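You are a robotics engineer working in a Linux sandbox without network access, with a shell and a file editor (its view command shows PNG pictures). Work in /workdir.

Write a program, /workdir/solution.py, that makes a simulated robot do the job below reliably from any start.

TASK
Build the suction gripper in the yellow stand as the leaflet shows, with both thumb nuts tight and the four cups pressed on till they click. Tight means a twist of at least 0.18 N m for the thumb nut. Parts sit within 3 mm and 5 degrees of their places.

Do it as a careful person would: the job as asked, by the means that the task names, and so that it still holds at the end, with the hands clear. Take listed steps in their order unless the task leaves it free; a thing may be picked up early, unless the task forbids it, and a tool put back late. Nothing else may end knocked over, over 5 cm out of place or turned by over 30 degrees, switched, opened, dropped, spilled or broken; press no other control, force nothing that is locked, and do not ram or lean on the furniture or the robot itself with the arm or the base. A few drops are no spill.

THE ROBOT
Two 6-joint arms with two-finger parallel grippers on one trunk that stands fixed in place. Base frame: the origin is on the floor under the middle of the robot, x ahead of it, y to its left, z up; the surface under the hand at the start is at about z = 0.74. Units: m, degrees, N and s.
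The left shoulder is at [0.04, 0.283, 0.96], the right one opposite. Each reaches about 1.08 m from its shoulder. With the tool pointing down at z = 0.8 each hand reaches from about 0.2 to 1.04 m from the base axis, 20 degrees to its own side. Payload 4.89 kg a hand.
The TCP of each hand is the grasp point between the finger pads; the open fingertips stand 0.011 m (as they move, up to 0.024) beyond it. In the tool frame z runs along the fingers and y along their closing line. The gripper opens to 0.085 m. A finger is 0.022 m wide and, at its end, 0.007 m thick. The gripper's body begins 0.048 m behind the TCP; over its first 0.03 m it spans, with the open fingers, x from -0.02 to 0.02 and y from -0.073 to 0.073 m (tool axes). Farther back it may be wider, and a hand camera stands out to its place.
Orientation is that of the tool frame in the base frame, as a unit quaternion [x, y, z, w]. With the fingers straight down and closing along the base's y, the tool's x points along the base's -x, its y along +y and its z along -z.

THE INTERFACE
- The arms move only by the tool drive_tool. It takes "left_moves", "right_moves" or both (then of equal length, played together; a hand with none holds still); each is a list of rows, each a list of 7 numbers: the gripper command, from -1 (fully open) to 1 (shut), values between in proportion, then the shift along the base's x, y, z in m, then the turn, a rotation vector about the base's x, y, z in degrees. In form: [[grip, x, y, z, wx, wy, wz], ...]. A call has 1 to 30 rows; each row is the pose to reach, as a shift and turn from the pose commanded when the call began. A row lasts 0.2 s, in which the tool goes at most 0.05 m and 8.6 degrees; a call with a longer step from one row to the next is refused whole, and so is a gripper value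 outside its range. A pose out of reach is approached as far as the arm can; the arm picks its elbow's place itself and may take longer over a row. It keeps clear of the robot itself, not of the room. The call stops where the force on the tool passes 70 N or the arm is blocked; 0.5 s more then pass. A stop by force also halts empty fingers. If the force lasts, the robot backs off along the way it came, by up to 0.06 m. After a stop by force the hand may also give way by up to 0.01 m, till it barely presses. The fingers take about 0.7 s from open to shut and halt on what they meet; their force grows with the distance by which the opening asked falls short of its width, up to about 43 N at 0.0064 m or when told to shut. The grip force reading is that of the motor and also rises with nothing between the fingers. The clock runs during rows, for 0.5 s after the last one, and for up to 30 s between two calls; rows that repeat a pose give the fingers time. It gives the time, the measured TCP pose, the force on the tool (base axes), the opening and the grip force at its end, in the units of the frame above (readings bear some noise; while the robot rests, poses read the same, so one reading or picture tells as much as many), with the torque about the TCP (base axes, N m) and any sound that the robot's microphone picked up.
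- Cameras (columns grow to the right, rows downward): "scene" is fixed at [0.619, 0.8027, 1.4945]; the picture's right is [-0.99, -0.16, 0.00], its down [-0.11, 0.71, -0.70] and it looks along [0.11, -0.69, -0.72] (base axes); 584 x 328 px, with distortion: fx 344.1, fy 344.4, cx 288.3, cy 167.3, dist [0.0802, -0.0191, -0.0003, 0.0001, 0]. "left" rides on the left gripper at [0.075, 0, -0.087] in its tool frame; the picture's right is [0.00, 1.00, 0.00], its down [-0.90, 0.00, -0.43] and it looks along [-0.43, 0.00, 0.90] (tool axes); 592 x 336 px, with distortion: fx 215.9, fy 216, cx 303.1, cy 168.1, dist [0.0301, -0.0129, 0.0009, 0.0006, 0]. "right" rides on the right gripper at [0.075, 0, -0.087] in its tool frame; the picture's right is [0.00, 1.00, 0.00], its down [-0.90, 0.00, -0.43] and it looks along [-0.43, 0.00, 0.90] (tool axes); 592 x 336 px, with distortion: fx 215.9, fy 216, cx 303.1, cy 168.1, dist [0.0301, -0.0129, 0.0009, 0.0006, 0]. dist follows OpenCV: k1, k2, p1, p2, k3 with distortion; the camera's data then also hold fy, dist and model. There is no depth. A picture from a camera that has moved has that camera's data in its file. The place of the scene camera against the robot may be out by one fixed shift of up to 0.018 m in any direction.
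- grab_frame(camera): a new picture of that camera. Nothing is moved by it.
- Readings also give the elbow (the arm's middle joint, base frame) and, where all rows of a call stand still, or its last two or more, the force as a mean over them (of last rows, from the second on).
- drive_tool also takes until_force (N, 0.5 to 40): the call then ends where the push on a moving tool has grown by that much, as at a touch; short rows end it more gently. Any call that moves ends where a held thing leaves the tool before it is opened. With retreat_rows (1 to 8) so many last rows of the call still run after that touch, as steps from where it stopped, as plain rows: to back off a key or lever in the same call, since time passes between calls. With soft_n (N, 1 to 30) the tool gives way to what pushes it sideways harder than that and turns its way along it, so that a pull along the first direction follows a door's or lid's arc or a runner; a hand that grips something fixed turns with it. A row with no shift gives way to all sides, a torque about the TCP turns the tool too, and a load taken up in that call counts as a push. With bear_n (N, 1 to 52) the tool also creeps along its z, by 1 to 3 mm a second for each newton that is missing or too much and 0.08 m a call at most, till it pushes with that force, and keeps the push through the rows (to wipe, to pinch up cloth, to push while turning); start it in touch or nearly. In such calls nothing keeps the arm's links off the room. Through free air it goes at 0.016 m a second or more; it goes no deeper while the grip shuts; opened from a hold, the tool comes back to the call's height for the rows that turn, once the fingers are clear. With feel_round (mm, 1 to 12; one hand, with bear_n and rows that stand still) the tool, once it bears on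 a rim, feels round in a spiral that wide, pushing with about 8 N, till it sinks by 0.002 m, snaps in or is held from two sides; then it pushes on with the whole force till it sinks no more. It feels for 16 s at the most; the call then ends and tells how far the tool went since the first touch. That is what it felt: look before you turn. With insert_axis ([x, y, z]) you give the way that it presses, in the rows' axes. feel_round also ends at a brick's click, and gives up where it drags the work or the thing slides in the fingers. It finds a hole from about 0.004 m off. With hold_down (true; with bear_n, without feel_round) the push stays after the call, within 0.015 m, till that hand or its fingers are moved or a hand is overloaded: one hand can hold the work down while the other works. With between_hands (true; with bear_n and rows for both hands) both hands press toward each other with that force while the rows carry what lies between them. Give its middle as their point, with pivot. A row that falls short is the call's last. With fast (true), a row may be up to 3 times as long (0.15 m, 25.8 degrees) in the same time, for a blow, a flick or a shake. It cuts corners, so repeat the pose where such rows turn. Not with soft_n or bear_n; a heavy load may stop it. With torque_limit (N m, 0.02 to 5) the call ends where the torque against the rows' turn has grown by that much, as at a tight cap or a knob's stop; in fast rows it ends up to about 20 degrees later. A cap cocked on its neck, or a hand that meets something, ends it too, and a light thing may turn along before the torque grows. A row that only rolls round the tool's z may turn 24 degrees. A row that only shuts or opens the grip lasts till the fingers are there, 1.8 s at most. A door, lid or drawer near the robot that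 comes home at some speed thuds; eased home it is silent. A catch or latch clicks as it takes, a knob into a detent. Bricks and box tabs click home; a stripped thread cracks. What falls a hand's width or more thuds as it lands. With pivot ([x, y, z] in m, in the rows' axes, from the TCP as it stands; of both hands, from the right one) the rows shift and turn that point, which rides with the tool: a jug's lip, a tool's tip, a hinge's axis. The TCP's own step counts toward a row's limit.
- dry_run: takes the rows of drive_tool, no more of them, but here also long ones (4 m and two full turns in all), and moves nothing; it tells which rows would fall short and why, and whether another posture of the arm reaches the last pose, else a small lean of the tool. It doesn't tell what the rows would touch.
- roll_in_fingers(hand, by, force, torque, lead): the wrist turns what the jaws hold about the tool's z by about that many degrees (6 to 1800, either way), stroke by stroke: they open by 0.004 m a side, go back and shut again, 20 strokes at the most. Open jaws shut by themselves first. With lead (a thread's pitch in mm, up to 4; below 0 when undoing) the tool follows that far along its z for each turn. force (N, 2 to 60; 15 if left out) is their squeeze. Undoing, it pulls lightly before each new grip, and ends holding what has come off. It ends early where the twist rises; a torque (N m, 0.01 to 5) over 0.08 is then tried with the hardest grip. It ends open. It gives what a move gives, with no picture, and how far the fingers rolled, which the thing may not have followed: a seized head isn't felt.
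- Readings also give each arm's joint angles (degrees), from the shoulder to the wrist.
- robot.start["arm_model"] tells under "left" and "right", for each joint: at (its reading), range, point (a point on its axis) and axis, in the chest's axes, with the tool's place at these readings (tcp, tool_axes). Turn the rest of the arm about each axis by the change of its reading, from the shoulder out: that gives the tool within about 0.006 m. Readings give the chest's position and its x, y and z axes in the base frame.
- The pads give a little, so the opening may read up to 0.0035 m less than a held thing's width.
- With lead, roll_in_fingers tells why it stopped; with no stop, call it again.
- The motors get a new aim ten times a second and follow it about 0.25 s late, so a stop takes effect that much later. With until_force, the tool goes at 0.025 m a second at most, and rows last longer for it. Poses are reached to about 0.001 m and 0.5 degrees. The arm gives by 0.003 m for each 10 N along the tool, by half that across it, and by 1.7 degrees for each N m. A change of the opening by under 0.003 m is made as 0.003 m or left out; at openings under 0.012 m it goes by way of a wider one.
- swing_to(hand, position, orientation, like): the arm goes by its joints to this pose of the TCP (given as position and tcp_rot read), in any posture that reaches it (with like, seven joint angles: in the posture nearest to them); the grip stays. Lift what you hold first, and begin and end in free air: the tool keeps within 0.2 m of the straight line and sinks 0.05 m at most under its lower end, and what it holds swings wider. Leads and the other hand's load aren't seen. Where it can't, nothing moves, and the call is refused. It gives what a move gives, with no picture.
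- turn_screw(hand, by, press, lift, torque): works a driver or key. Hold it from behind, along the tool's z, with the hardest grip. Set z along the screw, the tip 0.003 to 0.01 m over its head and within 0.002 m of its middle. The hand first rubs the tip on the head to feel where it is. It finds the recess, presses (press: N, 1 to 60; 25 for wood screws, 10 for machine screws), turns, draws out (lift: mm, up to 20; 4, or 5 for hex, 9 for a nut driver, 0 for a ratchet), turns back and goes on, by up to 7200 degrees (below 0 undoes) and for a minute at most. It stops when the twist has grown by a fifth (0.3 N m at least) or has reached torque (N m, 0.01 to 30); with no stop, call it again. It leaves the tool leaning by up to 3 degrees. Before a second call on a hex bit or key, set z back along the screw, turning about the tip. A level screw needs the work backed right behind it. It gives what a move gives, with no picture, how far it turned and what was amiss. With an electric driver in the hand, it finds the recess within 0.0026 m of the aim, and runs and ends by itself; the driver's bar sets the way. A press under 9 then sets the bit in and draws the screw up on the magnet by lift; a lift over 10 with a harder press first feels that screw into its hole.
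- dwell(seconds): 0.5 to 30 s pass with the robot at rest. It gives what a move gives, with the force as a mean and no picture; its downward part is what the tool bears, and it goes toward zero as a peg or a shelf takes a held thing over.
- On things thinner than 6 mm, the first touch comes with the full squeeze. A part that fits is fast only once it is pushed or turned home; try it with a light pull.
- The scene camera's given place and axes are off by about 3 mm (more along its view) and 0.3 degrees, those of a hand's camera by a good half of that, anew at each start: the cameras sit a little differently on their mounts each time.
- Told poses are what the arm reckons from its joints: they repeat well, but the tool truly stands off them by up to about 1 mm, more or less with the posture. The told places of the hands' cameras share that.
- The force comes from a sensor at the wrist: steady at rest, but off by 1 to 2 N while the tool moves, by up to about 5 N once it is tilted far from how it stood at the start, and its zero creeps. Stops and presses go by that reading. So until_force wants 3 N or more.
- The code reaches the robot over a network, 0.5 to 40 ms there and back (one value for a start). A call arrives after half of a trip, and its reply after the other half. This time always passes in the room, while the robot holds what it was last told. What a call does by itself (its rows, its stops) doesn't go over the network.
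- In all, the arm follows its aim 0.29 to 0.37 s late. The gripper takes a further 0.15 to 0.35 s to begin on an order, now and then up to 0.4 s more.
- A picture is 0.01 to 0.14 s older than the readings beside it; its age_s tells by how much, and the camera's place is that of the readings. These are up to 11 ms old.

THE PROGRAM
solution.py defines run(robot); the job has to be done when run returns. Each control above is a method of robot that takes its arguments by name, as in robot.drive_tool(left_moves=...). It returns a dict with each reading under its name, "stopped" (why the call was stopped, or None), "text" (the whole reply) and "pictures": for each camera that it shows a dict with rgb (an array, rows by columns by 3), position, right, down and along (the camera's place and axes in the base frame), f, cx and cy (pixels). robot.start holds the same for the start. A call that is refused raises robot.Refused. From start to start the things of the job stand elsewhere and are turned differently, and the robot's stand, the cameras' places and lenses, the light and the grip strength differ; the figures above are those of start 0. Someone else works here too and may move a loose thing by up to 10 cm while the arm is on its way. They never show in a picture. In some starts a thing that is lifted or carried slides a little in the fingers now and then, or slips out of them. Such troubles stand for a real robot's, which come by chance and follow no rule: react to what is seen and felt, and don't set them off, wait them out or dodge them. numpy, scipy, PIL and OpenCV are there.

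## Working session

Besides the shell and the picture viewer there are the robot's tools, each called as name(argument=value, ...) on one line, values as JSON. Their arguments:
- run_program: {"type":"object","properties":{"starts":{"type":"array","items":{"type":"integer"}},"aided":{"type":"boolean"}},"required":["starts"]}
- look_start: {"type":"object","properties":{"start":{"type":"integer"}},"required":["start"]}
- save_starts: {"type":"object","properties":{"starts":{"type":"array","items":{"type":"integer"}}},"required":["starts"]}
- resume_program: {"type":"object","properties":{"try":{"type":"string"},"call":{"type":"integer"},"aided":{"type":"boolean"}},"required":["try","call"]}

Start 0 reads:
time_s: 0.0
left_position: [0.5168, 0.2165, 1.0859]
left_tcp_rot: [0.001, 1.0, 0.0, 0.0]
left_ft_force: [0.0, 0.0, 0.0]
left_ft_torque: [0.0, 0.0, 0.0]
left_gripper_width: 0.0851
left_gripper_force: 0.0
left_joint angles: [8.4, -0.9, 0.0, 99.2, 98.4, 90.0, 8.4]
left_elbow: [0.053, 0.4138, 1.385]
right_position: [0.656, -0.3321, 1.0682]
right_tcp_rot: [0.001, 1.0, 0.0, 0.0]
right_ft_force: [0.0, 0.0, 0.0]
right_ft_torque: [0.0, 0.0, 0.0]
right_gripper_width: 0.0851
right_gripper_force: 0.1
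right_joint angles: [-4.4, 13.7, 0.0, 85.6, 99.3, 90.0, -4.4]
right_elbow: [0.1608, -0.4212, 1.373]
chest position: [0.0001, -0.0002, 0.9601]
chest axes: [[1.0, -0.0004, 0.0], [0.0004, 1.0, 0.0], [0.0, 0.0, 1.0]]
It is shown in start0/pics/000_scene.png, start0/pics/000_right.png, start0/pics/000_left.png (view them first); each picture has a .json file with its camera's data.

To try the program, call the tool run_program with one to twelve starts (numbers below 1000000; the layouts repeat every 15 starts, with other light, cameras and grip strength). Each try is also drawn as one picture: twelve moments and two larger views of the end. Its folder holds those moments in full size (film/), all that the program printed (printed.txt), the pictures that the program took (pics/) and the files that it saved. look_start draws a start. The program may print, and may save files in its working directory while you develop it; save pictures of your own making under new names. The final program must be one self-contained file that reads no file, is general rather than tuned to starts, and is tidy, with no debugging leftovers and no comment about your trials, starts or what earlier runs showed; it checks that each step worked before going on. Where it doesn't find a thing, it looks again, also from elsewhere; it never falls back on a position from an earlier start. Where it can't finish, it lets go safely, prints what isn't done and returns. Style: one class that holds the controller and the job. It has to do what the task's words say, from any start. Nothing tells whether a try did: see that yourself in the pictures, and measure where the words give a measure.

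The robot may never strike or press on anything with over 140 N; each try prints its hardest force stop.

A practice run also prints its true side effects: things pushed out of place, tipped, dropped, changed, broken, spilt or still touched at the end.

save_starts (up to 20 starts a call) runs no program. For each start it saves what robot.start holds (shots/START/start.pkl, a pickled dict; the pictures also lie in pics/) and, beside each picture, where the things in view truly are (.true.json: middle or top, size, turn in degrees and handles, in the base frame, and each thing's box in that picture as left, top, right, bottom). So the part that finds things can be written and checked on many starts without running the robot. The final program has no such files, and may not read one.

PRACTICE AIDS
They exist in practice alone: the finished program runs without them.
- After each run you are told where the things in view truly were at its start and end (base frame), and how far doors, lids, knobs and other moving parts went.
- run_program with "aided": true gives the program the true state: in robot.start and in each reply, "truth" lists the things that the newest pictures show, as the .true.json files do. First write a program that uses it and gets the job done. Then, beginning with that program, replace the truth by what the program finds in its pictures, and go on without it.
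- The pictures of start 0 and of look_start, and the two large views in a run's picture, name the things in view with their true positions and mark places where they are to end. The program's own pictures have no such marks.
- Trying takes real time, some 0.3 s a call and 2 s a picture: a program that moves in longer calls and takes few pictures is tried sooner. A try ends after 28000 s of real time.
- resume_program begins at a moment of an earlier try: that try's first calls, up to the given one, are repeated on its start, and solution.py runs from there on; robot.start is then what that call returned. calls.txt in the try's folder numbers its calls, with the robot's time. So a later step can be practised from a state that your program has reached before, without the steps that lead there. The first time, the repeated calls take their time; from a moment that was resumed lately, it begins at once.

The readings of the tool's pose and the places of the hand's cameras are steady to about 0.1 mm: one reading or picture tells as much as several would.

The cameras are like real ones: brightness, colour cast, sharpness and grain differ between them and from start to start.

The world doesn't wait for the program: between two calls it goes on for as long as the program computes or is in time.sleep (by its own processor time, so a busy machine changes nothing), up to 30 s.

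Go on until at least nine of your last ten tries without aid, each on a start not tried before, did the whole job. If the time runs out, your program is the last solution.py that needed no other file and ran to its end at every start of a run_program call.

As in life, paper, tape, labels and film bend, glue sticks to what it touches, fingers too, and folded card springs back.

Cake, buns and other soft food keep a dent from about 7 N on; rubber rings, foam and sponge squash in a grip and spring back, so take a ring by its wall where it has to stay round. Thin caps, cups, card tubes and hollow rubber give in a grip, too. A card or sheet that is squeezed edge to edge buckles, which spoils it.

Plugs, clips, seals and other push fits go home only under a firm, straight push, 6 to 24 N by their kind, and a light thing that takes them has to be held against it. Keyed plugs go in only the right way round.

```bash
cd /workdir; ls -laR . | head -50; nproc; free -g; python3 -c "import cv2, numpy, scipy; print(cv2.__version__, numpy.__version__, scipy.__version__)"
```

```text
.:
total 16
drwxr-xr-x  4 agent agent 4096 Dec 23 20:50 .
drwxr-xr-x 22 root  root  4096 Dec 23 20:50 ..
drwxr-xr-x  2 agent agent 4096 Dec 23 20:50 pics
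drwxr-xr-x  3 agent agent 4096 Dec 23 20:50 start0

./pics:
total 8
drwxr-xr-x 2 agent agent 4096 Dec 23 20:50 .
drwxr-xr-x 4 agent agent 4096 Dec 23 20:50 ..

./start0:
total 12
drwxr-xr-x 3 agent agent 4096 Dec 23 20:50 .
drwxr-xr-x 4 agent agent 4096 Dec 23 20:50 ..
drwxr-xr-x 2 agent agent 4096 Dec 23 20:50 pics

./start0/pics:
total 908
drwxr-xr-x 2 agent agent   4096 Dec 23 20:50 .
drwxr-xr-x 3 agent agent   4096 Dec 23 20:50 ..
-rw-r--r-- 1 agent agent    270 Jan  1  1970 000_left.json
-rw-r--r-- 1 agent agent 311720 Jan  1  1970 000_left.png
-rw-r--r-- 1 agent agent    272 Jan  1  1970 000_right.json
-rw-r--r-- 1 agent agent 313004 Jan  1  1970 000_right.png
-rw-r--r-- 1 agent agent    277 Jan  1  1970 000_scene.json
-rw-r--r-- 1 agent agent 277619 Jan  1  1970 000_scene.png
2
               total        used        free      shared  buff/cache   available
Mem:               3           0           3           0           0           3
Swap:              0           0           0
4.12.0 2.3.5 1.16.1
```

View /workdir/start0/pics/000_scene.png

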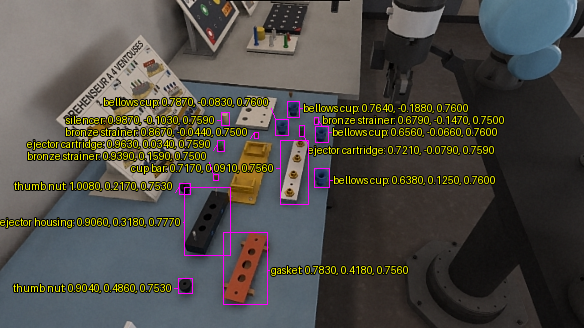

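View /workdir/start0/pics/000_right.png

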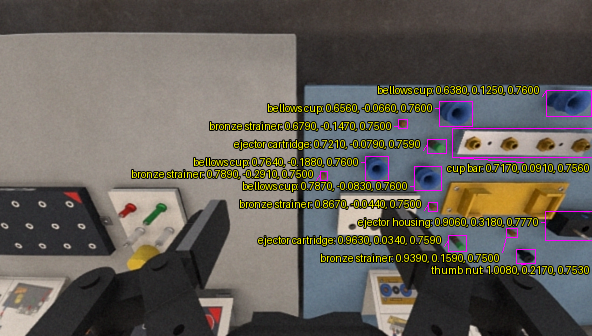

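View /workdir/start0/pics/000_left.png

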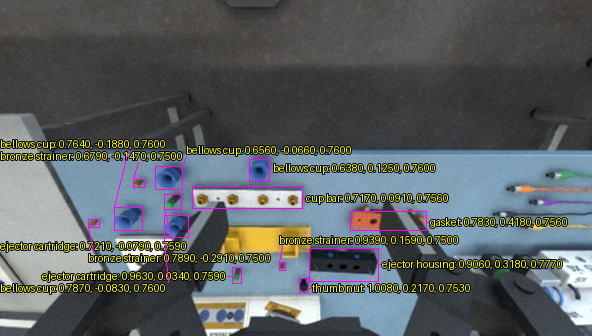

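save_starts(starts=[0,1,2,3,4,5,6,7,8,9,10,11,12,13,14])

```text
shots/0: start.pkl, pics/000_scene.true.json, pics/000_right.true.json, pics/000_left.true.json
shots/1: start.pkl, pics/000_scene.true.json, pics/000_right.true.json, pics/000_left.true.json
shots/2: start.pkl, pics/000_scene.true.json, pics/000_right.true.json, pics/000_left.true.json
shots/3: start.pkl, pics/000_scene.true.json, pics/000_right.true.json, pics/000_left.true.json
shots/4: start.pkl, pics/000_scene.true.json, pics/000_right.true.json, pics/000_left.true.json
shots/5: start.pkl, pics/000_scene.true.json, pics/000_right.true.json, pics/000_left.true.json
shots/6: start.pkl, pics/000_scene.true.json, pics/000_right.true.json, pics/000_left.true.json
shots/7: start.pkl, pics/000_scene.true.json, pics/000_right.true.json, pics/000_left.true.json
shots/8: start.pkl, pics/000_scene.true.json, pics/000_right.true.json, pics/000_left.true.json
shots/9: start.pkl, pics/000_scene.true.json, pics/000_right.true.json, pics/000_left.true.json
shots/10: start.pkl, pics/000_scene.true.json, pics/000_right.true.json, pics/000_left.true.json
shots/11: start.pkl, pics/000_scene.true.json, pics/000_right.true.json, pics/000_left.true.json
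shots/12: start.pkl, pics/000_scene.true.json, pics/000_right.true.json, pics/000_left.true.json
shots/13: start.pkl, pics/000_scene.true.json, pics/000_right.true.json, pics/000_left.true.json
shots/14: start.pkl, pics/000_scene.true.json, pics/000_right.true.json, pics/000_left.true.json
```

```bash
cd /workdir; cat start0/pics/*.json; ls -R shots | head -40
```

```text
{"position": [0.4412, 0.2156, 1.1732], "right": [0.0028, 1.0, 0.0008], "down": [0.9028, -0.0029, 0.43], "along": [0.43, -0.0005, -0.9028], "f": 215.9, "cx": 303.1, "cy": 168.1, "fy": 216.0, "dist": [0.0301, -0.0129, 0.0009, 0.0006, 0], "model": "radial", "age_s": 0.095}{"position": [0.5814, -0.3327, 1.155], "right": [0.0025, 1.0, 0.0007], "down": [0.903, -0.0027, 0.4296], "along": [0.4296, -0.0005, -0.903], "f": 215.9, "cx": 303.1, "cy": 168.1, "fy": 216.0, "dist": [0.0301, -0.0129, 0.0009, 0.0006, 0], "model": "radial", "age_s": 0.087}{"position": [0.619, 0.8027, 1.4945], "right": [-0.9876, -0.1572, 0.0], "down": [-0.1125, 0.7067, -0.6985], "along": [0.1098, -0.6898, -0.7156], "f": 344.1, "cx": 288.3, "cy": 167.3, "fy": 344.4, "dist": [0.0802, -0.0191, -0.0003, 0.0001, 0], "model": "radial", "age_s": 0.092}shots:
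0
1
10
11
12
13
14
2
3
4
5
6
7
8
9

shots/0:
pics
start.pkl

shots/0/pics:
000_left.json
000_left.png
000_left.true.json
000_right.json
000_right.png
000_right.true.json
000_scene.json
000_scene.png
000_scene.true.json

shots/1:
pics
start.pkl

shots/1/pics:
000_left.json
000_left.png
000_left.true.json
```

```bash
cd /workdir; cat shots/0/pics/000_scene.true.json; echo; python3 -c "
import pickle
s=pickle.load(open('shots/0/start.pkl','rb'))
for k,v in s.items():
    if k=='pictures':
        for c,p in v.items(): print(c,{a:(b.shape if a=='rgb' else b) for a,b in p.items()})
    else: print(k,':',v)
"
```

```text
{"time_s": 0.0, "things": [{"name": "ejector housing", "centre": [0.906, 0.318, 0.777], "size": [0.17, 0.046, 0.074], "yaw": 86.0, "tilt": 0, "foot_top_z": [0.74, 0.814], "box": [184, 187, 230, 255]}, {"name": "ejector cartridge", "centre": [0.963, 0.034, 0.759], "size": [0.016, 0.016, 0.039], "yaw": 144.0, "tilt": 0, "foot_top_z": [0.74, 0.779], "box": [217, 140, 224, 151]}, {"name": "ejector cartridge", "centre": [0.721, -0.079, 0.759], "size": [0.016, 0.016, 0.039], "yaw": 118.0, "tilt": 0, "foot_top_z": [0.74, 0.779], "box": [299, 125, 304, 136]}, {"name": "silencer", "centre": [0.987, -0.103, 0.759], "size": [0.02, 0.02, 0.039], "yaw": -165.0, "tilt": 0, "foot_top_z": [0.74, 0.779], "box": [221, 112, 229, 125]}, {"name": "gasket", "centre": [0.783, 0.418, 0.756], "size": [0.17, 0.046, 0.004], "yaw": -96.0, "tilt": 0, "foot_top_z": [0.754, 0.758], "box": [223, 232, 267, 304]}, {"name": "cup bar", "centre": [0.717, 0.091, 0.756], "size": [0.244, 0.046, 0.033], "yaw": 89.0, "tilt": 0, "foot_top_z": [0.74, 0.773], "box": [280, 140, 308, 204]}, {"name": "bronze strainer", "centre": [0.789, -0.291, 0.75], "size": [0.013, 0.013, 0.021], "yaw": 144.0, "tilt": 0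, "foot_top_z": [0.74, 0.761]}, {"name": "bronze strainer", "centre": [0.939, 0.159, 0.75], "size": [0.013, 0.013, 0.021], "yaw": 27.0, "tilt": 0, "foot_top_z": [0.74, 0.761], "box": [213, 174, 218, 180]}, {"name": "bronze strainer", "centre": [0.679, -0.147, 0.75], "size": [0.013, 0.013, 0.021], "yaw": 10.0, "tilt": 0, "foot_top_z": [0.74, 0.761], "box": [314, 117, 318, 124]}, {"name": "bronze strainer", "centre": [0.867, -0.044, 0.75], "size": [0.013, 0.013, 0.021], "yaw": 15.0, "tilt": 0, "foot_top_z": [0.74, 0.761], "box": [254, 132, 258, 138]}, {"name": "thumb nut", "centre": [0.904, 0.486, 0.753], "size": [0.026, 0.026, 0.027], "yaw": -138.0, "tilt": 0, "foot_top_z": [0.74, 0.767], "box": [178, 278, 192, 293]}, {"name": "thumb nut", "centre": [1.008, 0.217, 0.753], "size": [0.026, 0.026, 0.027], "yaw": 132.0, "tilt": 0, "foot_top_z": [0.74, 0.767], "box": [179, 183, 190, 194]}, {"name": "bellows cup", "centre": [0.638, 0.125, 0.76], "size": [0.04, 0.038, 0.04], "yaw": 144.0, "tilt": 0, "foot_top_z": [0.74, 0.78], "box": [314, 168, 329, 187]}, {"name": "bellows cup", "centre": [0.656, -0.066, 0.76], "size": [0.04, 0.038, 0.04], "yaw": -85.0, "tilt": 0, "foot_top_z": [0.74, 0.78], "box": [315, 126, 328, 142]}, {"name": "bellows cup", "centre": [0.787, -0.083, 0.76], "size": [0.04, 0.038, 0.04], "yaw": 50.0, "tilt": 0, "foot_top_z": [0.74, 0.78], "box": [275, 119, 288, 135]}, {"name": "bellows cup", "centre": [0.764, -0.188, 0.76], "size": [0.04, 0.038, 0.04], "yaw": -42.0, "tilt": 0, "foot_top_z": [0.74, 0.78], "box": [287, 101, 299, 117]}]}
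stopped : None
text : time_s: 0.0
left_position: [0.5168, 0.2165, 1.0859]
left_tcp_rot: [0.001, 1.0, 0.0, 0.0]
left_ft_force: [0.0, 0.0, 0.0]
left_ft_torque: [0.0, 0.0, 0.0]
left_gripper_width: 0.0851
left_gripper_force: 0.0
left_joint angles: [8.4, -0.9, 0.0, 99.2, 98.4, 90.0, 8.4]
left_elbow: [0.053, 0.4138, 1.385]
right_position: [0.656, -0.3321, 1.0682]
right_tcp_rot: [0.001, 1.0, 0.0, 0.0]
right_ft_force: [0.0, 0.0, 0.0]
right_ft_torque: [0.0, 0.0, 0.0]
right_gripper_width: 0.0851
right_gripper_force: 0.1
right_joint angles: [-4.4, 13.7, 0.0, 85.6, 99.3, 90.0, -4.4]
right_elbow: [0.1608, -0.4212, 1.373]
chest position: [0.0001, -0.0002, 0.9601]
chest axes: [[1.0, -0.0004, 0.0], [0.0004, 1.0, 0.0], [0.0, 0.0, 1.0]]
time_s : 0.0
left_position : [0.5168, 0.2165, 1.0859]
left_tcp_rot : [0.001, 1.0, 0.0, 0.0]
left_ft_force : [0.0, 0.0, 0.0]
left_ft_torque : [0.0, 0.0, 0.0]
left_gripper_width : 0.0851
left_gripper_force : 0.0
left_joint angles : [8.4, -0.9, 0.0, 99.2, 98.4, 90.0, 8.4]
left_elbow : [0.053, 0.4138, 1.385]
right_position : [0.656, -0.3321, 1.0682]
right_tcp_rot : [0.001, 1.0, 0.0, 0.0]
right_ft_force : [0.0, 0.0, 0.0]
right_ft_torque : [0.0, 0.0, 0.0]
right_gripper_width : 0.0851
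right_gripper_force : 0.1
right_joint angles : [-4.4, 13.7, 0.0, 85.6, 99.3, 90.0, -4.4]
right_elbow : [0.1608, -0.4212, 1.373]
chest position : [0.0001, -0.0002, 0.9601]
chest axes : [[1.0, -0.0004, 0.0], [0.0004, 1.0, 0.0], [0.0, 0.0, 1.0]]
scene {'position': array([0.619 , 0.8027, 1.4945]), 'right': array([-0.9876, -0.1572,  0.    ]), 'down': array([-0.1125,  0.7067, -0.6985]), 'along': array([ 0.1098, -0.6898, -0.7156]), 'f': 344.1, 'cx': 288.3, 'cy': 167.3, 'fy': 344.4, 'dist': array([ 0.0802, -0.0191, -0.0003,  0.0001,  0.    ]), 'model': 'radial', 'age_s': 0.092, 'rgb': (328, 584, 3)}
right {'position': array([ 0.5814, -0.3327,  1.155 ]), 'right': array([2.5e-03, 1.0e+00, 7.0e-04]), 'down': array([ 0.903 , -0.0027,  0.4296]), 'along': array([ 4.296e-01, -5.000e-04, -9.030e-01]), 'f': 215.9, 'cx': 303.1, 'cy': 168.1, 'fy': 216.0, 'dist': array([ 0.0301, -0.0129,  0.0009,  0.0006,  0.    ]), 'model': 'radial', 'age_s': 0.087, 'rgb': (336, 592, 3)}
left {'position': array([0.4412, 0.2156, 1.1732]), 'right': array([2.8e-03, 1.0e+00, 8.0e-04]), 'down': array([ 0.9028, -0.0029,  0.43  ]), 'along': array([ 4.300e-01, -5.000e-04, -9.028e-01]), 'f': 215.9, 'cx': 303.1, 'cy': 168.1, 'fy': 216.0, 'dist': array([ 0.0301, -0.0129,  0.0009,  0.0006,  0.    ]), 'model': 'radial', 'age_s': 0.095, 'rgb': (336, 592, 3)}
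arm_model : {'left': {'at': [8.42, -0.86, 0.0, 99.22, 98.39, 89.99, 8.38], 'range': [[-170.0, 170.0], [-95.0, 112.0], [0.0, 0.0], [2.0, 164.0], [-66.0, 273.0], [-170.0, 170.0], [-175.0, 175.0]], 'point': [[0.06, 0.42, 0.0], [0.0398, 0.2835, 0.0], [0.0398, 0.2835, 0.0], [0.0527, 0.414, 0.425], [0.4363, 0.3572, 0.3679], [0.4177, 0.2316, 0.3679], [0.5167, 0.2169, 0.268]], 'axis': [[0.0, 0.0, -1.0], [0.1465, 0.9892, 0.0], [0.0, 0.0, 0.0], [0.1465, 0.9892, 0.0], [-0.1465, -0.9892, 0.0], [0.9892, -0.1465, 0.0005], [-0.0004, 0.0003, 1.0]], 'slides': [False, False, False, False, False, False, False], 'tcp': [0.5167, 0.2168, 0.1259], 'tool_axes': [[-1.0, 0.0007, -0.0004], [0.0007, 1.0, -0.0003], [0.0004, -0.0003, -1.0]]}, 'right': {'at': [-4.41, 13.68, 0.0, 85.55, 99.25, 90.02, -4.38], 'range': [[-170.0, 170.0], [-95.0, 112.0], [0.0, 0.0], [2.0, 164.0], [-66.0, 273.0], [-170.0, 170.0], [-175.0, 175.0]], 'point': [[0.06, -0.42, 0.0], [0.0706, -0.2824, 0.0], [0.0706, -0.2824, 0.0], [0.1608, -0.4208, 0.4129], [0.5466, -0.4505, 0.35], [0.5563, -0.3239, 0.35], [0.6561, -0.3316, 0.2501]], 'axis': [[0.0, 0.0, 1.0], [0.077, 0.997, 0.0], [0.0, 0.0, 0.0], [0.077, 0.997, 0.0], [-0.077, -0.997, 0.0], [-0.997, 0.077, -0.0003], [0.0003, -0.0004, -1.0]], 'slides': [False, False, False, False, False, False, False], 'tcp': [0.6561, -0.3317, 0.108], 'tool_axes': [[-1.0, 0.0005, -0.0003], [0.0005, 1.0, -0.0004], [0.0003, -0.0004, -1.0]]}}
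```

```bash
cd /workdir; python3 -c "
import cv2,numpy as np
ims=[cv2.imread(f'shots/{i}/pics/000_scene.png') for i in range(15)]
cv2.imwrite('pics/all_scene_a.png',np.vstack([np.hstack(ims[i*3:i*3+3]) for i in range(3)]))
cv2.imwrite('pics/all_scene_b.png',np.vstack([np.hstack(ims[i*3:i*3+3]) for i in range(3,5)]))
cv2.imwrite('pics/s0.png',cv2.resize(ims[0],None,fx=3,fy=3,interpolation=cv2.INTER_CUBIC))
"
```

```text
(no output)
```

View /workdir/pics/all_scene_a.png

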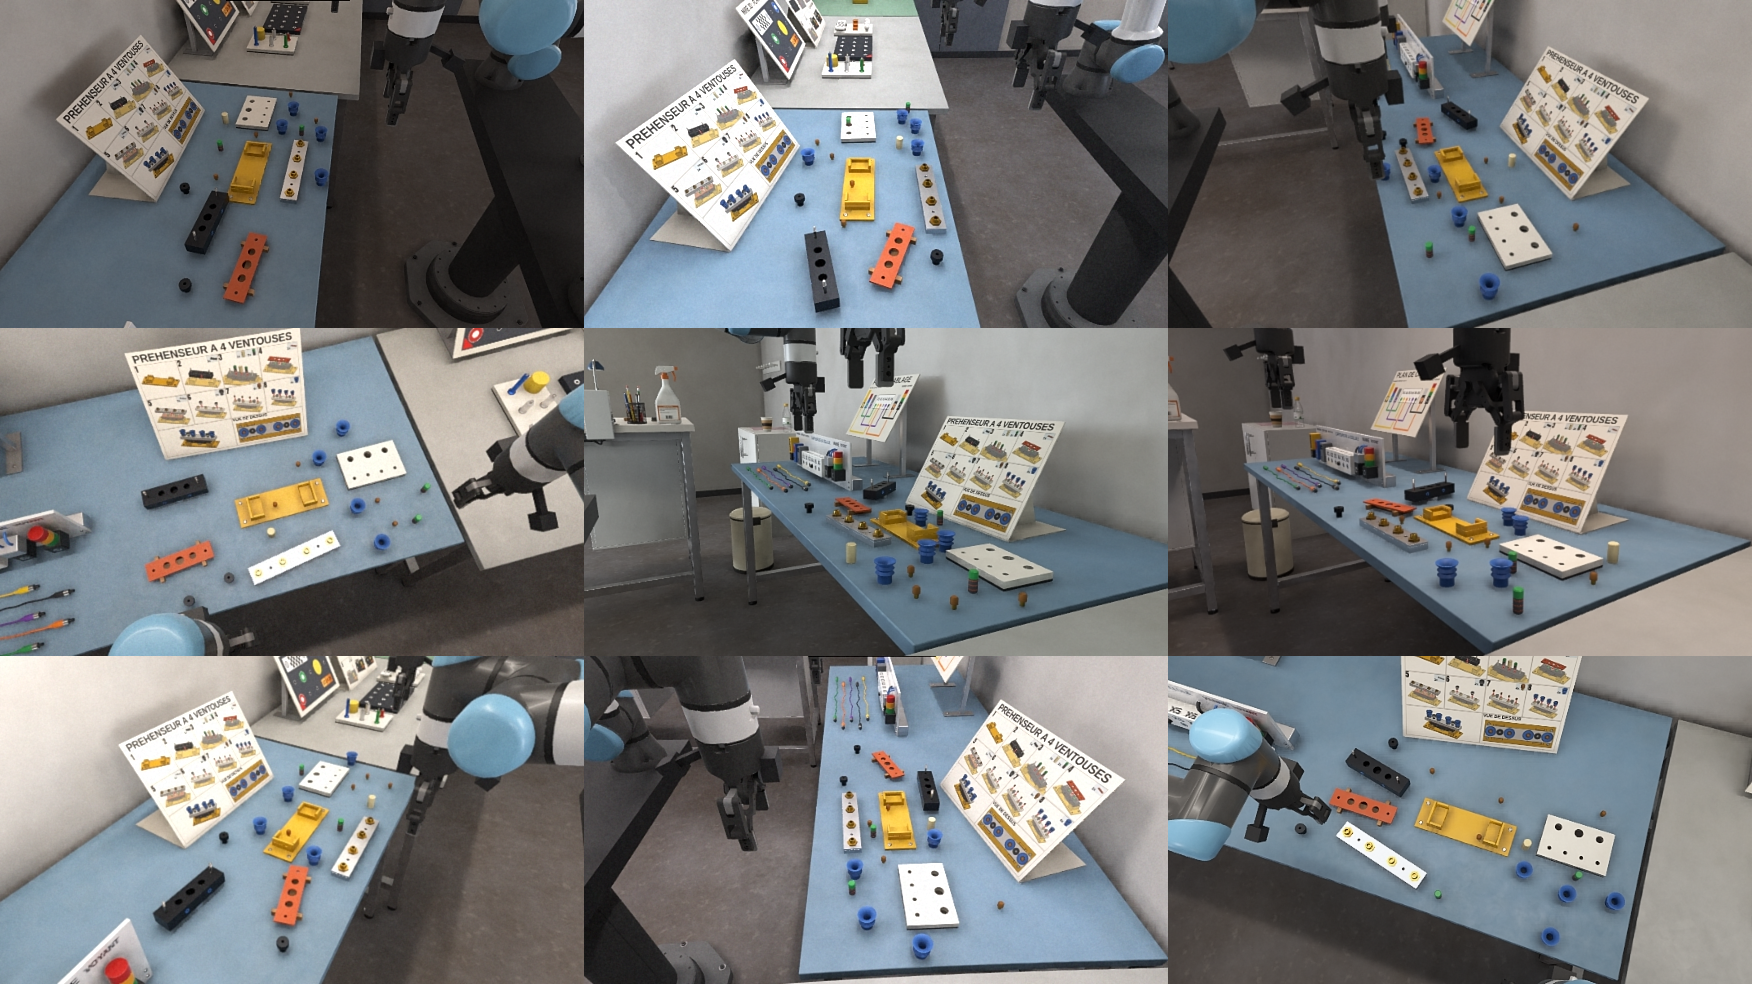

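View /workdir/pics/all_scene_b.png

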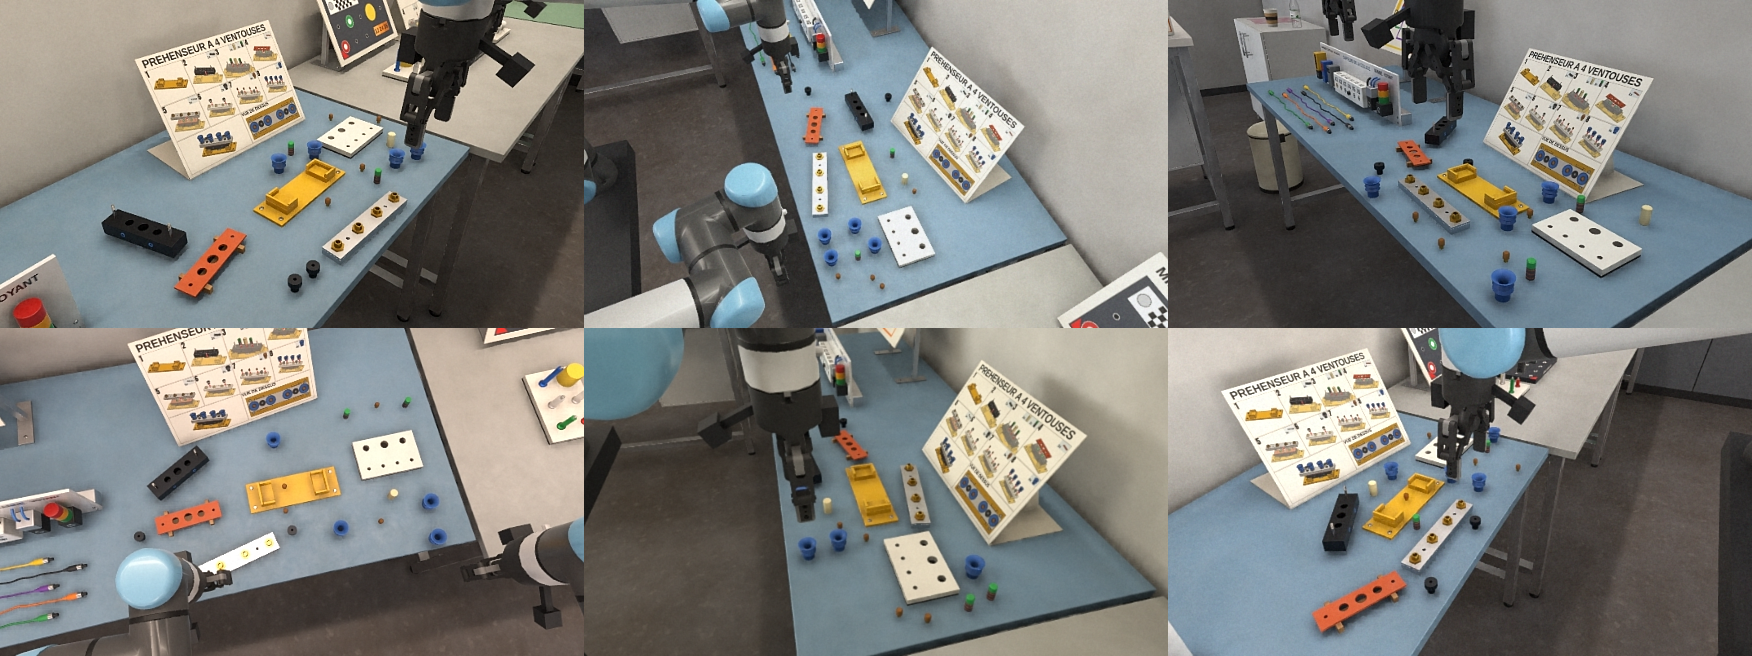

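View /workdir/pics/s0.png

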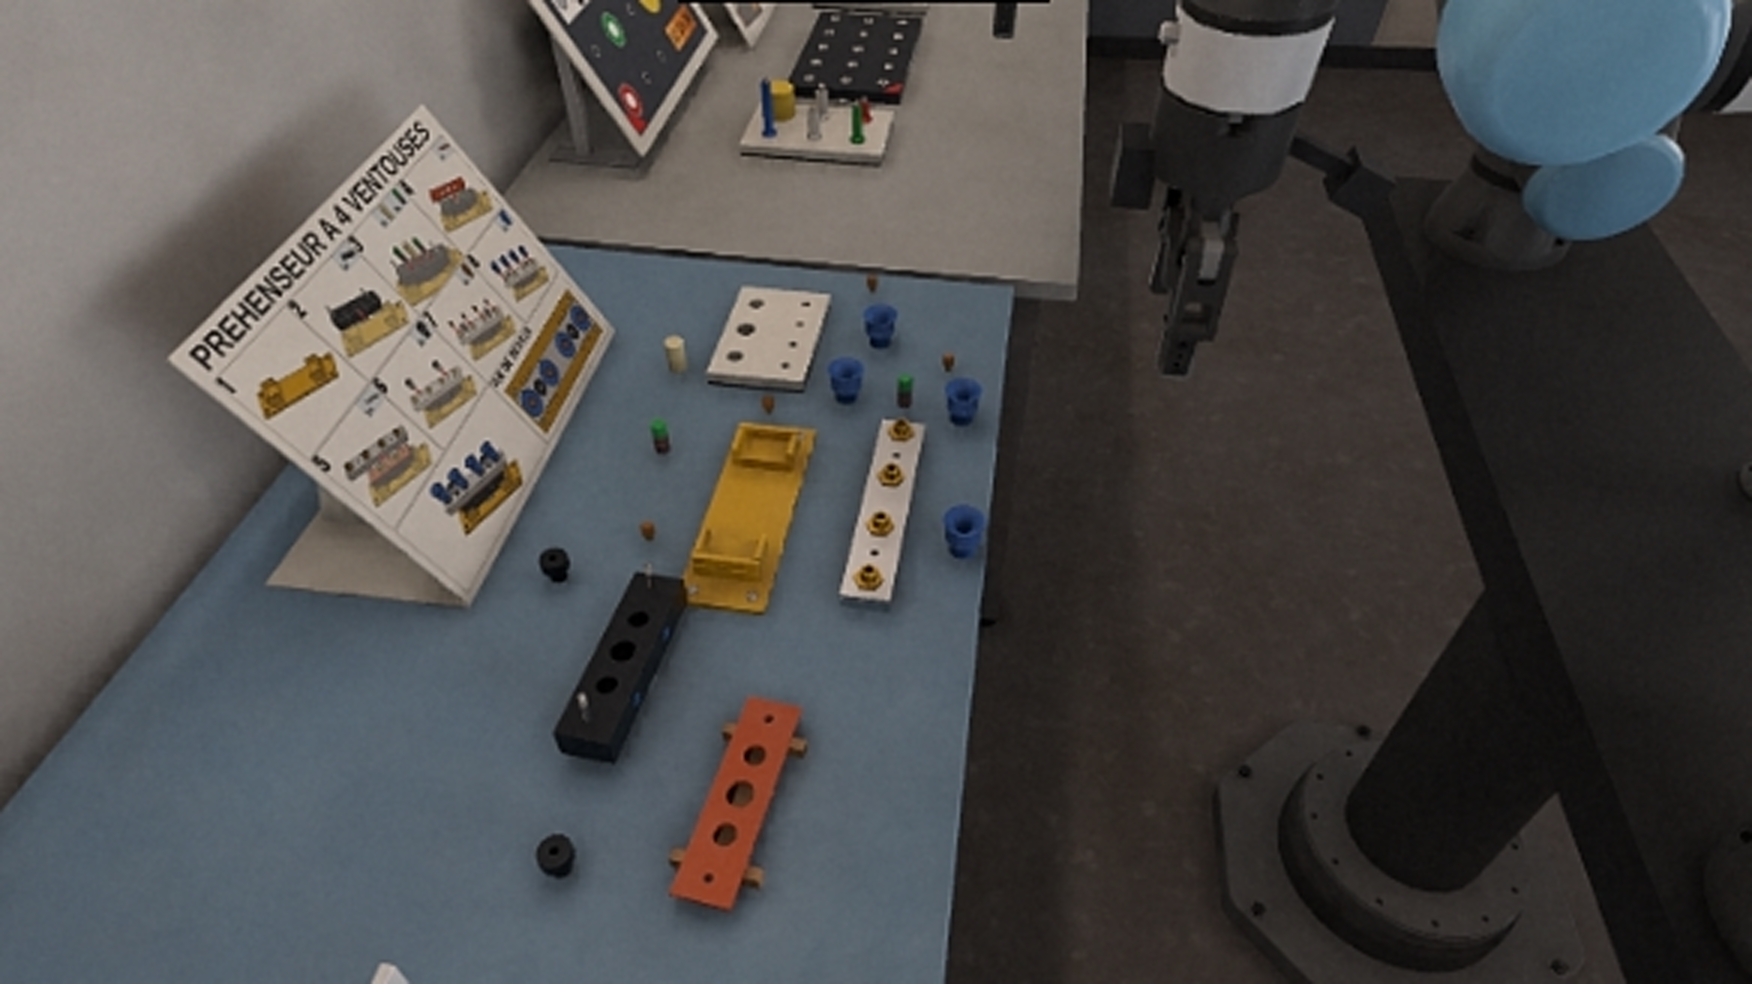

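```bash
cd /workdir; cat > truth.py <<'E'
import json,sys
def things(s):
    T={}
    for c in ['scene','left','right']:
        try: d=json.load(open(f'shots/{s}/pics/000_{c}.true.json'))
        except Exception: continue
        for t in d['things']: T[(t['name'],tuple(t['centre']))]=t
    return list(T.values())
if __name__=='__main__':
  import pickle
  for s in range(15):
    st=pickle.load(open(f'shots/{s}/start.pkl','rb'))
    print('start',s,'L',st['left_position'],'R',st['right_position'],'chest',st['chest position'],st['chest axes'][0], 'scene',st['pictures']['scene']['position'],st['pictures']['scene']['rgb'].shape,st['pictures']['left']['rgb'].shape, st['pictures']['left']['f'])
    by={}
    for t in things(s): by.setdefault(t['name'],[]).append(t)
    for n,l in sorted(by.items()): print('   ',n,[(t['centre'][0],t['centre'][1],t['foot_top_z'][0])+((t['yaw'],) if t['size'][0]>.1 else ()) for t in l], l[0]['size'])
E
python3 truth.py
```

```text
start 0 L [0.5168, 0.2165, 1.0859] R [0.656, -0.3321, 1.0682] chest [0.0001, -0.0002, 0.9601] [1.0, -0.0004, 0.0] scene [0.619  0.8027 1.4945] (328, 584, 3) (336, 592, 3) 215.9
    bellows cup [(0.638, 0.125, 0.74), (0.656, -0.066, 0.74), (0.787, -0.083, 0.74), (0.764, -0.188, 0.74)] [0.04, 0.038, 0.04]
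    bronze strainer [(0.789, -0.291, 0.74), (0.939, 0.159, 0.74), (0.679, -0.147, 0.74), (0.867, -0.044, 0.74)] [0.013, 0.013, 0.021]
    cup bar [(0.717, 0.091, 0.74, 89.0)] [0.244, 0.046, 0.033]
    ejector cartridge [(0.963, 0.034, 0.74), (0.721, -0.079, 0.74)] [0.016, 0.016, 0.039]
    ejector housing [(0.906, 0.318, 0.74, 86.0)] [0.17, 0.046, 0.074]
    gasket [(0.783, 0.418, 0.754, -96.0)] [0.17, 0.046, 0.004]
    silencer [(0.987, -0.103, 0.74)] [0.02, 0.02, 0.039]
    thumb nut [(0.904, 0.486, 0.74), (1.008, 0.217, 0.74)] [0.026, 0.026, 0.027]
start 1 L [0.5315, 0.1797, 1.0758] R [0.6005, -0.2853, 1.0273] chest [0.0, -0.0001, 0.96] [1.0, -0.0004, 0.0] scene [0.8051 0.7877 1.3741] (328, 584, 3) (336, 592, 3) 215.9
    bellows cup [(0.715, -0.289, 0.74), (0.68, -0.102, 0.74), (1.0, -0.051, 0.74), (0.675, -0.228, 0.74)] [0.04, 0.038, 0.04]
    bronze strainer [(0.88, 0.202, 0.74), (0.867, 0.066, 0.748), (0.934, -0.069, 0.74), (0.987, -0.145, 0.74)] [0.013, 0.013, 0.021]
    cup bar [(0.668, 0.1, 0.74, -89.0)] [0.244, 0.046, 0.033]
    ejector cartridge [(0.69, -0.36, 0.74), (0.895, -0.241, 0.745)] [0.016, 0.016, 0.039]
    ejector housing [(0.916, 0.337, 0.74, 105.0)] [0.17, 0.046, 0.074]
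    gasket [(0.766, 0.291, 0.754, -111.0)] [0.17, 0.046, 0.004]
    silencer [(0.732, -0.133, 0.74)] [0.02, 0.02, 0.039]
    thumb nut [(0.676, 0.302, 0.74), (0.996, 0.125, 0.74)] [0.026, 0.026, 0.027]
start 2 L [0.6877, 0.2241, 1.0109] R [0.603, -0.32, 1.0677] chest [-0.0, -0.0, 0.96] [1.0, -0.0004, 0.0] scene [ 0.5863 -0.7824  1.3694] (328, 584, 3) (336, 592, 3) 215.9
    bellows cup [(0.78, -0.39, 0.74), (0.775, 0.0, 0.74), (0.641, 0.055, 0.74), (0.786, -0.185, 0.74)] [0.04, 0.038, 0.04]
    bronze strainer [(0.944, 0.033, 0.74), (1.042, -0.291, 0.74), (0.765, -0.079, 0.74), (0.915, -0.148, 0.74)] [0.013, 0.013, 0.021]
    cup bar [(0.713, 0.042, 0.74, -90.0)] [0.244, 0.046, 0.033]
    ejector cartridge [(0.692, -0.26, 0.74), (0.797, -0.244, 0.74)] [0.016, 0.016, 0.039]
    ejector housing [(0.948, 0.313, 0.74, -74.0)] [0.17, 0.046, 0.074]
    gasket [(0.808, 0.263, 0.754, -99.0)] [0.17, 0.046, 0.004]
    silencer [(1.013, -0.002, 0.74)] [0.02, 0.02, 0.039]
    thumb nut [(0.669, 0.272, 0.74), (0.724, 0.201, 0.74)] [0.026, 0.026, 0.027]
start 3 L [0.5232, 0.2008, 1.0902] R [0.6466, -0.3216, 1.0815] chest [0.0002, 0.0002, 0.9601] [1.0, -0.0004, 0.0] scene [0.5023 0.088  1.7373] (328, 584, 3) (336, 592, 3) 215.9
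    bellows cup [(1.017, -0.221, 0.74), (0.942, -0.126, 0.74), (0.776, -0.183, 0.74), (0.666, -0.209, 0.74)] [0.04, 0.038, 0.04]
    bronze strainer [(0.947, -0.066, 0.74), (0.707, -0.267, 0.74), (0.844, 0.03, 0.748), (0.782, -0.245, 0.74)] [0.013, 0.013, 0.021]
    cup bar [(0.692, 0.018, 0.74, -81.0)] [0.244, 0.046, 0.033]
    ejector cartridge [(0.778, -0.382, 0.74), (0.702, -0.325, 0.74)] [0.016, 0.016, 0.039]
    ejector housing [(0.952, 0.283, 0.74, 92.0)] [0.17, 0.046, 0.074]
    gasket [(0.764, 0.305, 0.754, -84.0)] [0.17, 0.046, 0.004]
    silencer [(0.77, 0.06, 0.74)] [0.02, 0.02, 0.039]
    thumb nut [(0.657, 0.299, 0.74), (0.685, 0.193, 0.74)] [0.026, 0.026, 0.027]
start 4 L [0.6462, 0.2235, 0.9891] R [0.5885, -0.2956, 1.0822] chest [0.0001, 0.0001, 0.9599] [1.0, -0.0004, 0.0] scene [ 0.3454 -0.8334  1.0671] (328, 584, 3) (336, 592, 3) 215.9
    bellows cup [(0.912, 0.097, 0.74), (0.861, -0.09, 0.74), (0.67, -0.182, 0.74), (0.791, -0.128, 0.74)] [0.04, 0.038, 0.04]
    bronze strainer [(0.722, -0.319, 0.74), (0.688, -0.262, 0.74), (0.724, -0.182, 0.74), (0.826, -0.352, 0.74)] [0.013, 0.013, 0.021]
    cup bar [(0.739, 0.114, 0.74, -83.0)] [0.244, 0.046, 0.033]
    ejector cartridge [(0.959, 0.08, 0.74), (0.787, -0.281, 0.74)] [0.016, 0.016, 0.039]
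    ejector housing [(0.961, 0.437, 0.74, 41.0)] [0.17, 0.046, 0.074]
    gasket [(0.815, 0.325, 0.754, -90.0)] [0.17, 0.046, 0.004]
    silencer [(0.652, -0.07, 0.74)] [0.02, 0.02, 0.039]
    thumb nut [(0.938, 0.2, 0.74), (0.689, 0.34, 0.74)] [0.026, 0.026, 0.027]
start 5 L [0.5252, 0.196, 1.0364] R [0.6537, -0.3502, 0.9933] chest [-0.0001, -0.0, 0.9601] [1.0, -0.0004, 0.0] scene [ 0.2814 -0.8306  1.0744] (328, 584, 3) (336, 592, 3) 215.9
    bellows cup [(0.663, -0.247, 0.74), (0.951, -0.118, 0.74), (0.977, -0.047, 0.74), (0.738, -0.301, 0.74)] [0.04, 0.038, 0.04]
    bronze strainer [(0.763, 0.112, 0.74), (0.831, -0.146, 0.74), (0.869, -0.389, 0.74), (0.753, -0.116, 0.74)] [0.013, 0.013, 0.021]
    cup bar [(0.699, 0.042, 0.74, -88.0)] [0.244, 0.046, 0.033]
    ejector cartridge [(0.788, -0.274, 0.74), (0.696, -0.39, 0.74)] [0.016, 0.016, 0.039]
    ejector housing [(0.957, 0.294, 0.74, 13.0)] [0.17, 0.046, 0.074]
    gasket [(0.794, 0.246, 0.754, -74.0)] [0.17, 0.046, 0.004]
    silencer [(0.981, -0.344, 0.74)] [0.02, 0.02, 0.039]
    thumb nut [(0.658, 0.264, 0.74), (0.905, 0.113, 0.74)] [0.026, 0.026, 0.027]
start 6 L [0.5384, 0.1564, 1.0137] R [0.7111, -0.3693, 1.0041] chest [-0.0, -0.0001, 0.9599] [1.0, -0.0004, 0.0] scene [0.4934 0.7328 1.4397] (328, 584, 3) (336, 592, 3) 215.9
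    bellows cup [(0.76, 0.102, 0.74), (0.85, -0.409, 0.74), (0.943, 0.064, 0.74), (0.946, -0.11, 0.74)] [0.04, 0.038, 0.04]
    bronze strainer [(0.683, -0.319, 0.74), (0.86, 0.05, 0.748), (0.786, -0.257, 0.74), (0.766, -0.34, 0.74)] [0.013, 0.013, 0.021]
    cup bar [(0.68, 0.001, 0.74, -90.0)] [0.244, 0.046, 0.033]
    ejector cartridge [(0.975, -0.262, 0.74), (0.747, -0.049, 0.74)] [0.016, 0.016, 0.039]
    ejector housing [(0.949, 0.35, 0.74, 83.0)] [0.17, 0.046, 0.074]
    gasket [(0.755, 0.23, 0.754, -75.0)] [0.17, 0.046, 0.004]
    silencer [(0.707, -0.196, 0.74)] [0.02, 0.02, 0.039]
    thumb nut [(0.71, 0.358, 0.74), (1.007, 0.146, 0.74)] [0.026, 0.026, 0.027]
start 7 L [0.6465, 0.3884, 1.0713] R [0.5832, -0.1941, 1.0512] chest [0.0001, 0.0001, 0.96] [1.0, -0.0004, 0.0] scene [ 0.7388 -0.598   1.4049] (328, 584, 3) (336, 592, 3) 215.9
    bellows cup [(0.728, -0.046, 0.74), (0.856, -0.253, 0.74), (0.94, 0.05, 0.74), (0.751, -0.183, 0.74)] [0.04, 0.038, 0.04]
    bronze strainer [(0.773, 0.133, 0.74), (0.831, 0.191, 0.748), (1.049, -0.155, 0.74), (0.801, -0.006, 0.74)] [0.013, 0.013, 0.021]
    cup bar [(0.72, 0.153, 0.74, 92.0)] [0.244, 0.046, 0.033]
    ejector cartridge [(0.72, -0.098, 0.74), (0.781, 0.091, 0.74)] [0.016, 0.016, 0.039]
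    ejector housing [(0.96, 0.266, 0.74, 88.0)] [0.17, 0.046, 0.074]
    gasket [(0.851, 0.438, 0.754, -70.0)] [0.17, 0.046, 0.004]
    silencer [(0.944, 0.112, 0.74)] [0.02, 0.02, 0.039]
    thumb nut [(0.748, 0.544, 0.74), (0.699, 0.343, 0.74)] [0.026, 0.026, 0.027]
start 8 L [0.6943, 0.303, 0.9975] R [0.5129, -0.2255, 1.0173] chest [-0.0, -0.0, 0.96] [1.0, -0.0004, 0.0] scene [ 0.514  -0.0895  1.796 ] (328, 584, 3) (336, 592, 3) 215.9
    bellows cup [(0.652, -0.258, 0.74), (0.782, -0.16, 0.74), (0.779, -0.379, 0.74), (0.759, -0.271, 0.74)] [0.04, 0.038, 0.04]
    bronze strainer [(0.944, -0.056, 0.74), (0.966, 0.142, 0.74), (0.992, -0.311, 0.74), (0.829, -0.032, 0.748)] [0.013, 0.013, 0.021]
    cup bar [(0.71, 0.184, 0.74, -104.0)] [0.244, 0.046, 0.033]
    ejector cartridge [(0.661, 0.016, 0.74), (0.812, -0.286, 0.74)] [0.016, 0.016, 0.039]
    ejector housing [(0.911, 0.271, 0.74, -103.0)] [0.17, 0.046, 0.074]
    gasket [(0.815, 0.275, 0.754, -90.0)] [0.17, 0.046, 0.004]
    silencer [(0.849, -0.15, 0.74)] [0.02, 0.02, 0.039]
    thumb nut [(0.707, 0.396, 0.74), (1.007, 0.267, 0.74)] [0.026, 0.026, 0.027]
start 9 L [0.5442, 0.1343, 1.0831] R [0.6301, -0.3236, 1.0343] chest [0.0, 0.0001, 0.9599] [1.0, -0.0004, 0.0] scene [0.3641 0.6573 1.3854] (328, 584, 3) (336, 592, 3) 215.9
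    bellows cup [(0.914, -0.127, 0.74), (0.73, -0.224, 0.74), (0.947, -0.023, 0.74), (0.707, -0.294, 0.74)] [0.04, 0.038, 0.04]
    bronze strainer [(0.774, 0.013, 0.74), (0.873, -0.394, 0.74), (0.993, -0.32, 0.74), (0.783, -0.151, 0.74)] [0.013, 0.013, 0.021]
    cup bar [(0.668, 0.021, 0.74, -94.0)] [0.244, 0.046, 0.033]
    ejector cartridge [(0.97, -0.099, 0.74), (0.731, -0.133, 0.74)] [0.016, 0.016, 0.039]
    ejector housing [(0.998, 0.337, 0.74, -166.0)] [0.17, 0.046, 0.074]
    gasket [(0.844, 0.297, 0.754, -78.0)] [0.17, 0.046, 0.004]
    silencer [(0.786, -0.303, 0.74)] [0.02, 0.02, 0.039]
    thumb nut [(0.687, 0.244, 0.74), (0.681, 0.197, 0.74)] [0.026, 0.026, 0.027]
start 10 L [0.6763, 0.3718, 1.0525] R [0.5353, -0.1658, 1.0256] chest [-0.0001, -0.0, 0.96] [1.0, -0.0004, 0.0] scene [ 0.5688 -0.631   1.8968] (328, 584, 3) (336, 592, 3) 215.9
    bellows cup [(0.665, 0.004, 0.74), (0.663, -0.067, 0.74), (0.758, 0.008, 0.74), (0.791, -0.073, 0.74)] [0.04, 0.038, 0.04]
    bronze strainer [(0.769, -0.188, 0.74), (0.754, -0.156, 0.74), (0.978, 0.069, 0.74), (0.666, -0.12, 0.74)] [0.013, 0.013, 0.021]
    cup bar [(0.707, 0.204, 0.74, 74.0)] [0.244, 0.046, 0.033]
    ejector cartridge [(0.737, -0.083, 0.74), (0.968, 0.234, 0.74)] [0.016, 0.016, 0.039]
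    ejector housing [(0.927, 0.457, 0.74, -87.0)] [0.17, 0.046, 0.074]
    gasket [(0.758, 0.454, 0.754, -112.0)] [0.17, 0.046, 0.004]
    silencer [(0.965, 0.12, 0.74)] [0.02, 0.02, 0.039]
    thumb nut [(1.056, 0.495, 0.74), (0.783, 0.631, 0.74)] [0.026, 0.026, 0.027]
start 11 L [0.6754, 0.335, 1.0753] R [0.6004, -0.203, 1.0558] chest [-0.0, -0.0, 0.9601] [1.0, -0.0004, 0.0] scene [ 0.2793 -0.7086  1.2461] (328, 584, 3) (336, 592, 3) 215.9
    bellows cup [(0.637, 0.14, 0.74), (0.805, -0.14, 0.74), (0.666, -0.291, 0.74), (0.956, -0.109, 0.74)] [0.04, 0.038, 0.04]
    bronze strainer [(0.662, -0.014, 0.74), (0.73, -0.225, 0.74), (0.869, -0.139, 0.74), (0.655, -0.125, 0.74)] [0.013, 0.013, 0.021]
    cup bar [(0.723, 0.023, 0.74, -92.0)] [0.244, 0.046, 0.033]
    ejector cartridge [(0.734, -0.283, 0.74), (0.976, -0.181, 0.74)] [0.016, 0.016, 0.039]
    ejector housing [(0.97, 0.363, 0.74, 38.0)] [0.17, 0.046, 0.074]
    gasket [(0.822, 0.278, 0.754, -103.0)] [0.17, 0.046, 0.004]
    silencer [(1.05, -0.286, 0.74)] [0.02, 0.02, 0.039]
    thumb nut [(0.9, 0.127, 0.74), (0.701, 0.237, 0.74)] [0.026, 0.026, 0.027]
start 12 L [0.6244, 0.2523, 1.0027] R [0.5408, -0.2816, 1.0751] chest [-0.0001, 0.0001, 0.9601] [1.0, -0.0004, 0.0] scene [0.5488 0.0802 1.8264] (328, 584, 3) (336, 592, 3) 215.9
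    bellows cup [(0.714, -0.087, 0.74), (0.995, 0.033, 0.74), (0.734, -0.334, 0.74), (0.64, -0.323, 0.74)] [0.04, 0.038, 0.04]
    bronze strainer [(0.86, 0.032, 0.748), (0.713, -0.198, 0.74), (1.043, -0.279, 0.74), (0.794, 0.042, 0.74)] [0.013, 0.013, 0.021]
    cup bar [(0.695, 0.202, 0.74, 103.0)] [0.244, 0.046, 0.033]
    ejector cartridge [(1.028, -0.36, 0.74), (1.032, -0.186, 0.74)] [0.016, 0.016, 0.039]
    ejector housing [(0.956, 0.303, 0.74, 121.0)] [0.17, 0.046, 0.074]
    gasket [(0.832, 0.298, 0.754, -86.0)] [0.17, 0.046, 0.004]
    silencer [(0.775, -0.247, 0.74)] [0.02, 0.02, 0.039]
    thumb nut [(0.807, 0.427, 0.74), (0.737, 0.037, 0.74)] [0.026, 0.026, 0.027]
start 13 L [0.6868, 0.3389, 1.0117] R [0.6633, -0.2719, 1.0818] chest [-0.0002, -0.0001, 0.9603] [1.0, -0.0004, 0.0] scene [ 0.6536 -0.6728  1.4077] (328, 584, 3) (336, 592, 3) 215.9
    bellows cup [(0.671, 0.115, 0.74), (0.664, -0.071, 0.74), (0.734, -0.063, 0.74), (0.994, -0.21, 0.74)] [0.04, 0.038, 0.04]
    bronze strainer [(0.747, -0.005, 0.74), (0.799, -0.059, 0.74), (0.813, -0.268, 0.74), (0.861, -0.293, 0.74)] [0.013, 0.013, 0.021]
    cup bar [(0.961, 0.07, 0.74, -101.0)] [0.244, 0.046, 0.033]
    ejector cartridge [(1.002, -0.273, 0.74), (0.948, -0.286, 0.74)] [0.016, 0.016, 0.039]
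    ejector housing [(0.701, 0.261, 0.74, 97.0)] [0.17, 0.046, 0.074]
    gasket [(0.845, 0.346, 0.754, -78.0)] [0.17, 0.046, 0.004]
    silencer [(0.73, 0.066, 0.74)] [0.02, 0.02, 0.039]
    thumb nut [(0.717, 0.387, 0.74), (0.854, 0.486, 0.74)] [0.026, 0.026, 0.027]
start 14 L [0.6056, 0.2623, 1.0329] R [0.704, -0.2975, 0.9954] chest [0.0, 0.0003, 0.96] [1.0, -0.0004, 0.0] scene [0.3687 0.7426 1.3721] (328, 584, 3) (336, 592, 3) 215.9
    bellows cup [(0.717, -0.037, 0.74), (0.954, 0.025, 0.74), (0.8, -0.038, 0.74), (0.786, -0.295, 0.74)] [0.04, 0.038, 0.04]
    bronze strainer [(0.776, -0.14, 0.74), (0.976, -0.214, 0.74), (0.855, 0.101, 0.748), (0.656, -0.168, 0.74)] [0.013, 0.013, 0.021]
    cup bar [(0.717, 0.171, 0.74, -91.0)] [0.244, 0.046, 0.033]
    ejector cartridge [(0.776, -0.223, 0.74), (0.78, 0.172, 0.74)] [0.016, 0.016, 0.039]
    ejector housing [(0.931, 0.251, 0.74, 119.0)] [0.17, 0.046, 0.074]
    gasket [(0.756, 0.404, 0.754, -116.0)] [0.17, 0.046, 0.004]
    silencer [(0.951, 0.111, 0.74)] [0.02, 0.02, 0.039]
    thumb nut [(0.659, 0.106, 0.74), (0.655, 0.316, 0.74)] [0.026, 0.026, 0.027]
```

look_start(start=3)

```text
time_s: 0.0
left_position: [0.5232, 0.2008, 1.0902]
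left_tcp_rot: [0.001, 1.0, 0.0, 0.0]
left_ft_force: [0.0, 0.0, 0.0]
left_ft_torque: [0.0, 0.0, 0.0]
left_gripper_width: 0.0853
left_gripper_force: 0.0
left_joint angles: [10.1, 0.8, 0.0, 96.9, 97.7, 90.0, 10.1]
left_elbow: [0.0652, 0.412, 1.385]
right_position: [0.6466, -0.3216, 1.0815]
right_tcp_rot: [0.001, 1.0, 0.0, 0.0]
right_ft_force: [0.0, 0.0, 0.0]
right_ft_torque: [0.0, 0.0, 0.0]
right_gripper_width: 0.0853
right_gripper_force: 0.1
right_joint angles: [-3.5, 12.4, 0.0, 85.1, 97.6, 90.0, -3.4]
right_elbow: [0.1512, -0.4188, 1.375]
chest position: [0.0002, 0.0002, 0.9601]
chest axes: [[1.0, -0.0004, 0.0], [0.0004, 1.0, 0.0], [0.0, 0.0, 1.0]]
pictures: runs/002_start3/pics/000_scene.png, runs/002_start3/pics/000_right.png, runs/002_start3/pics/000_left.png
```

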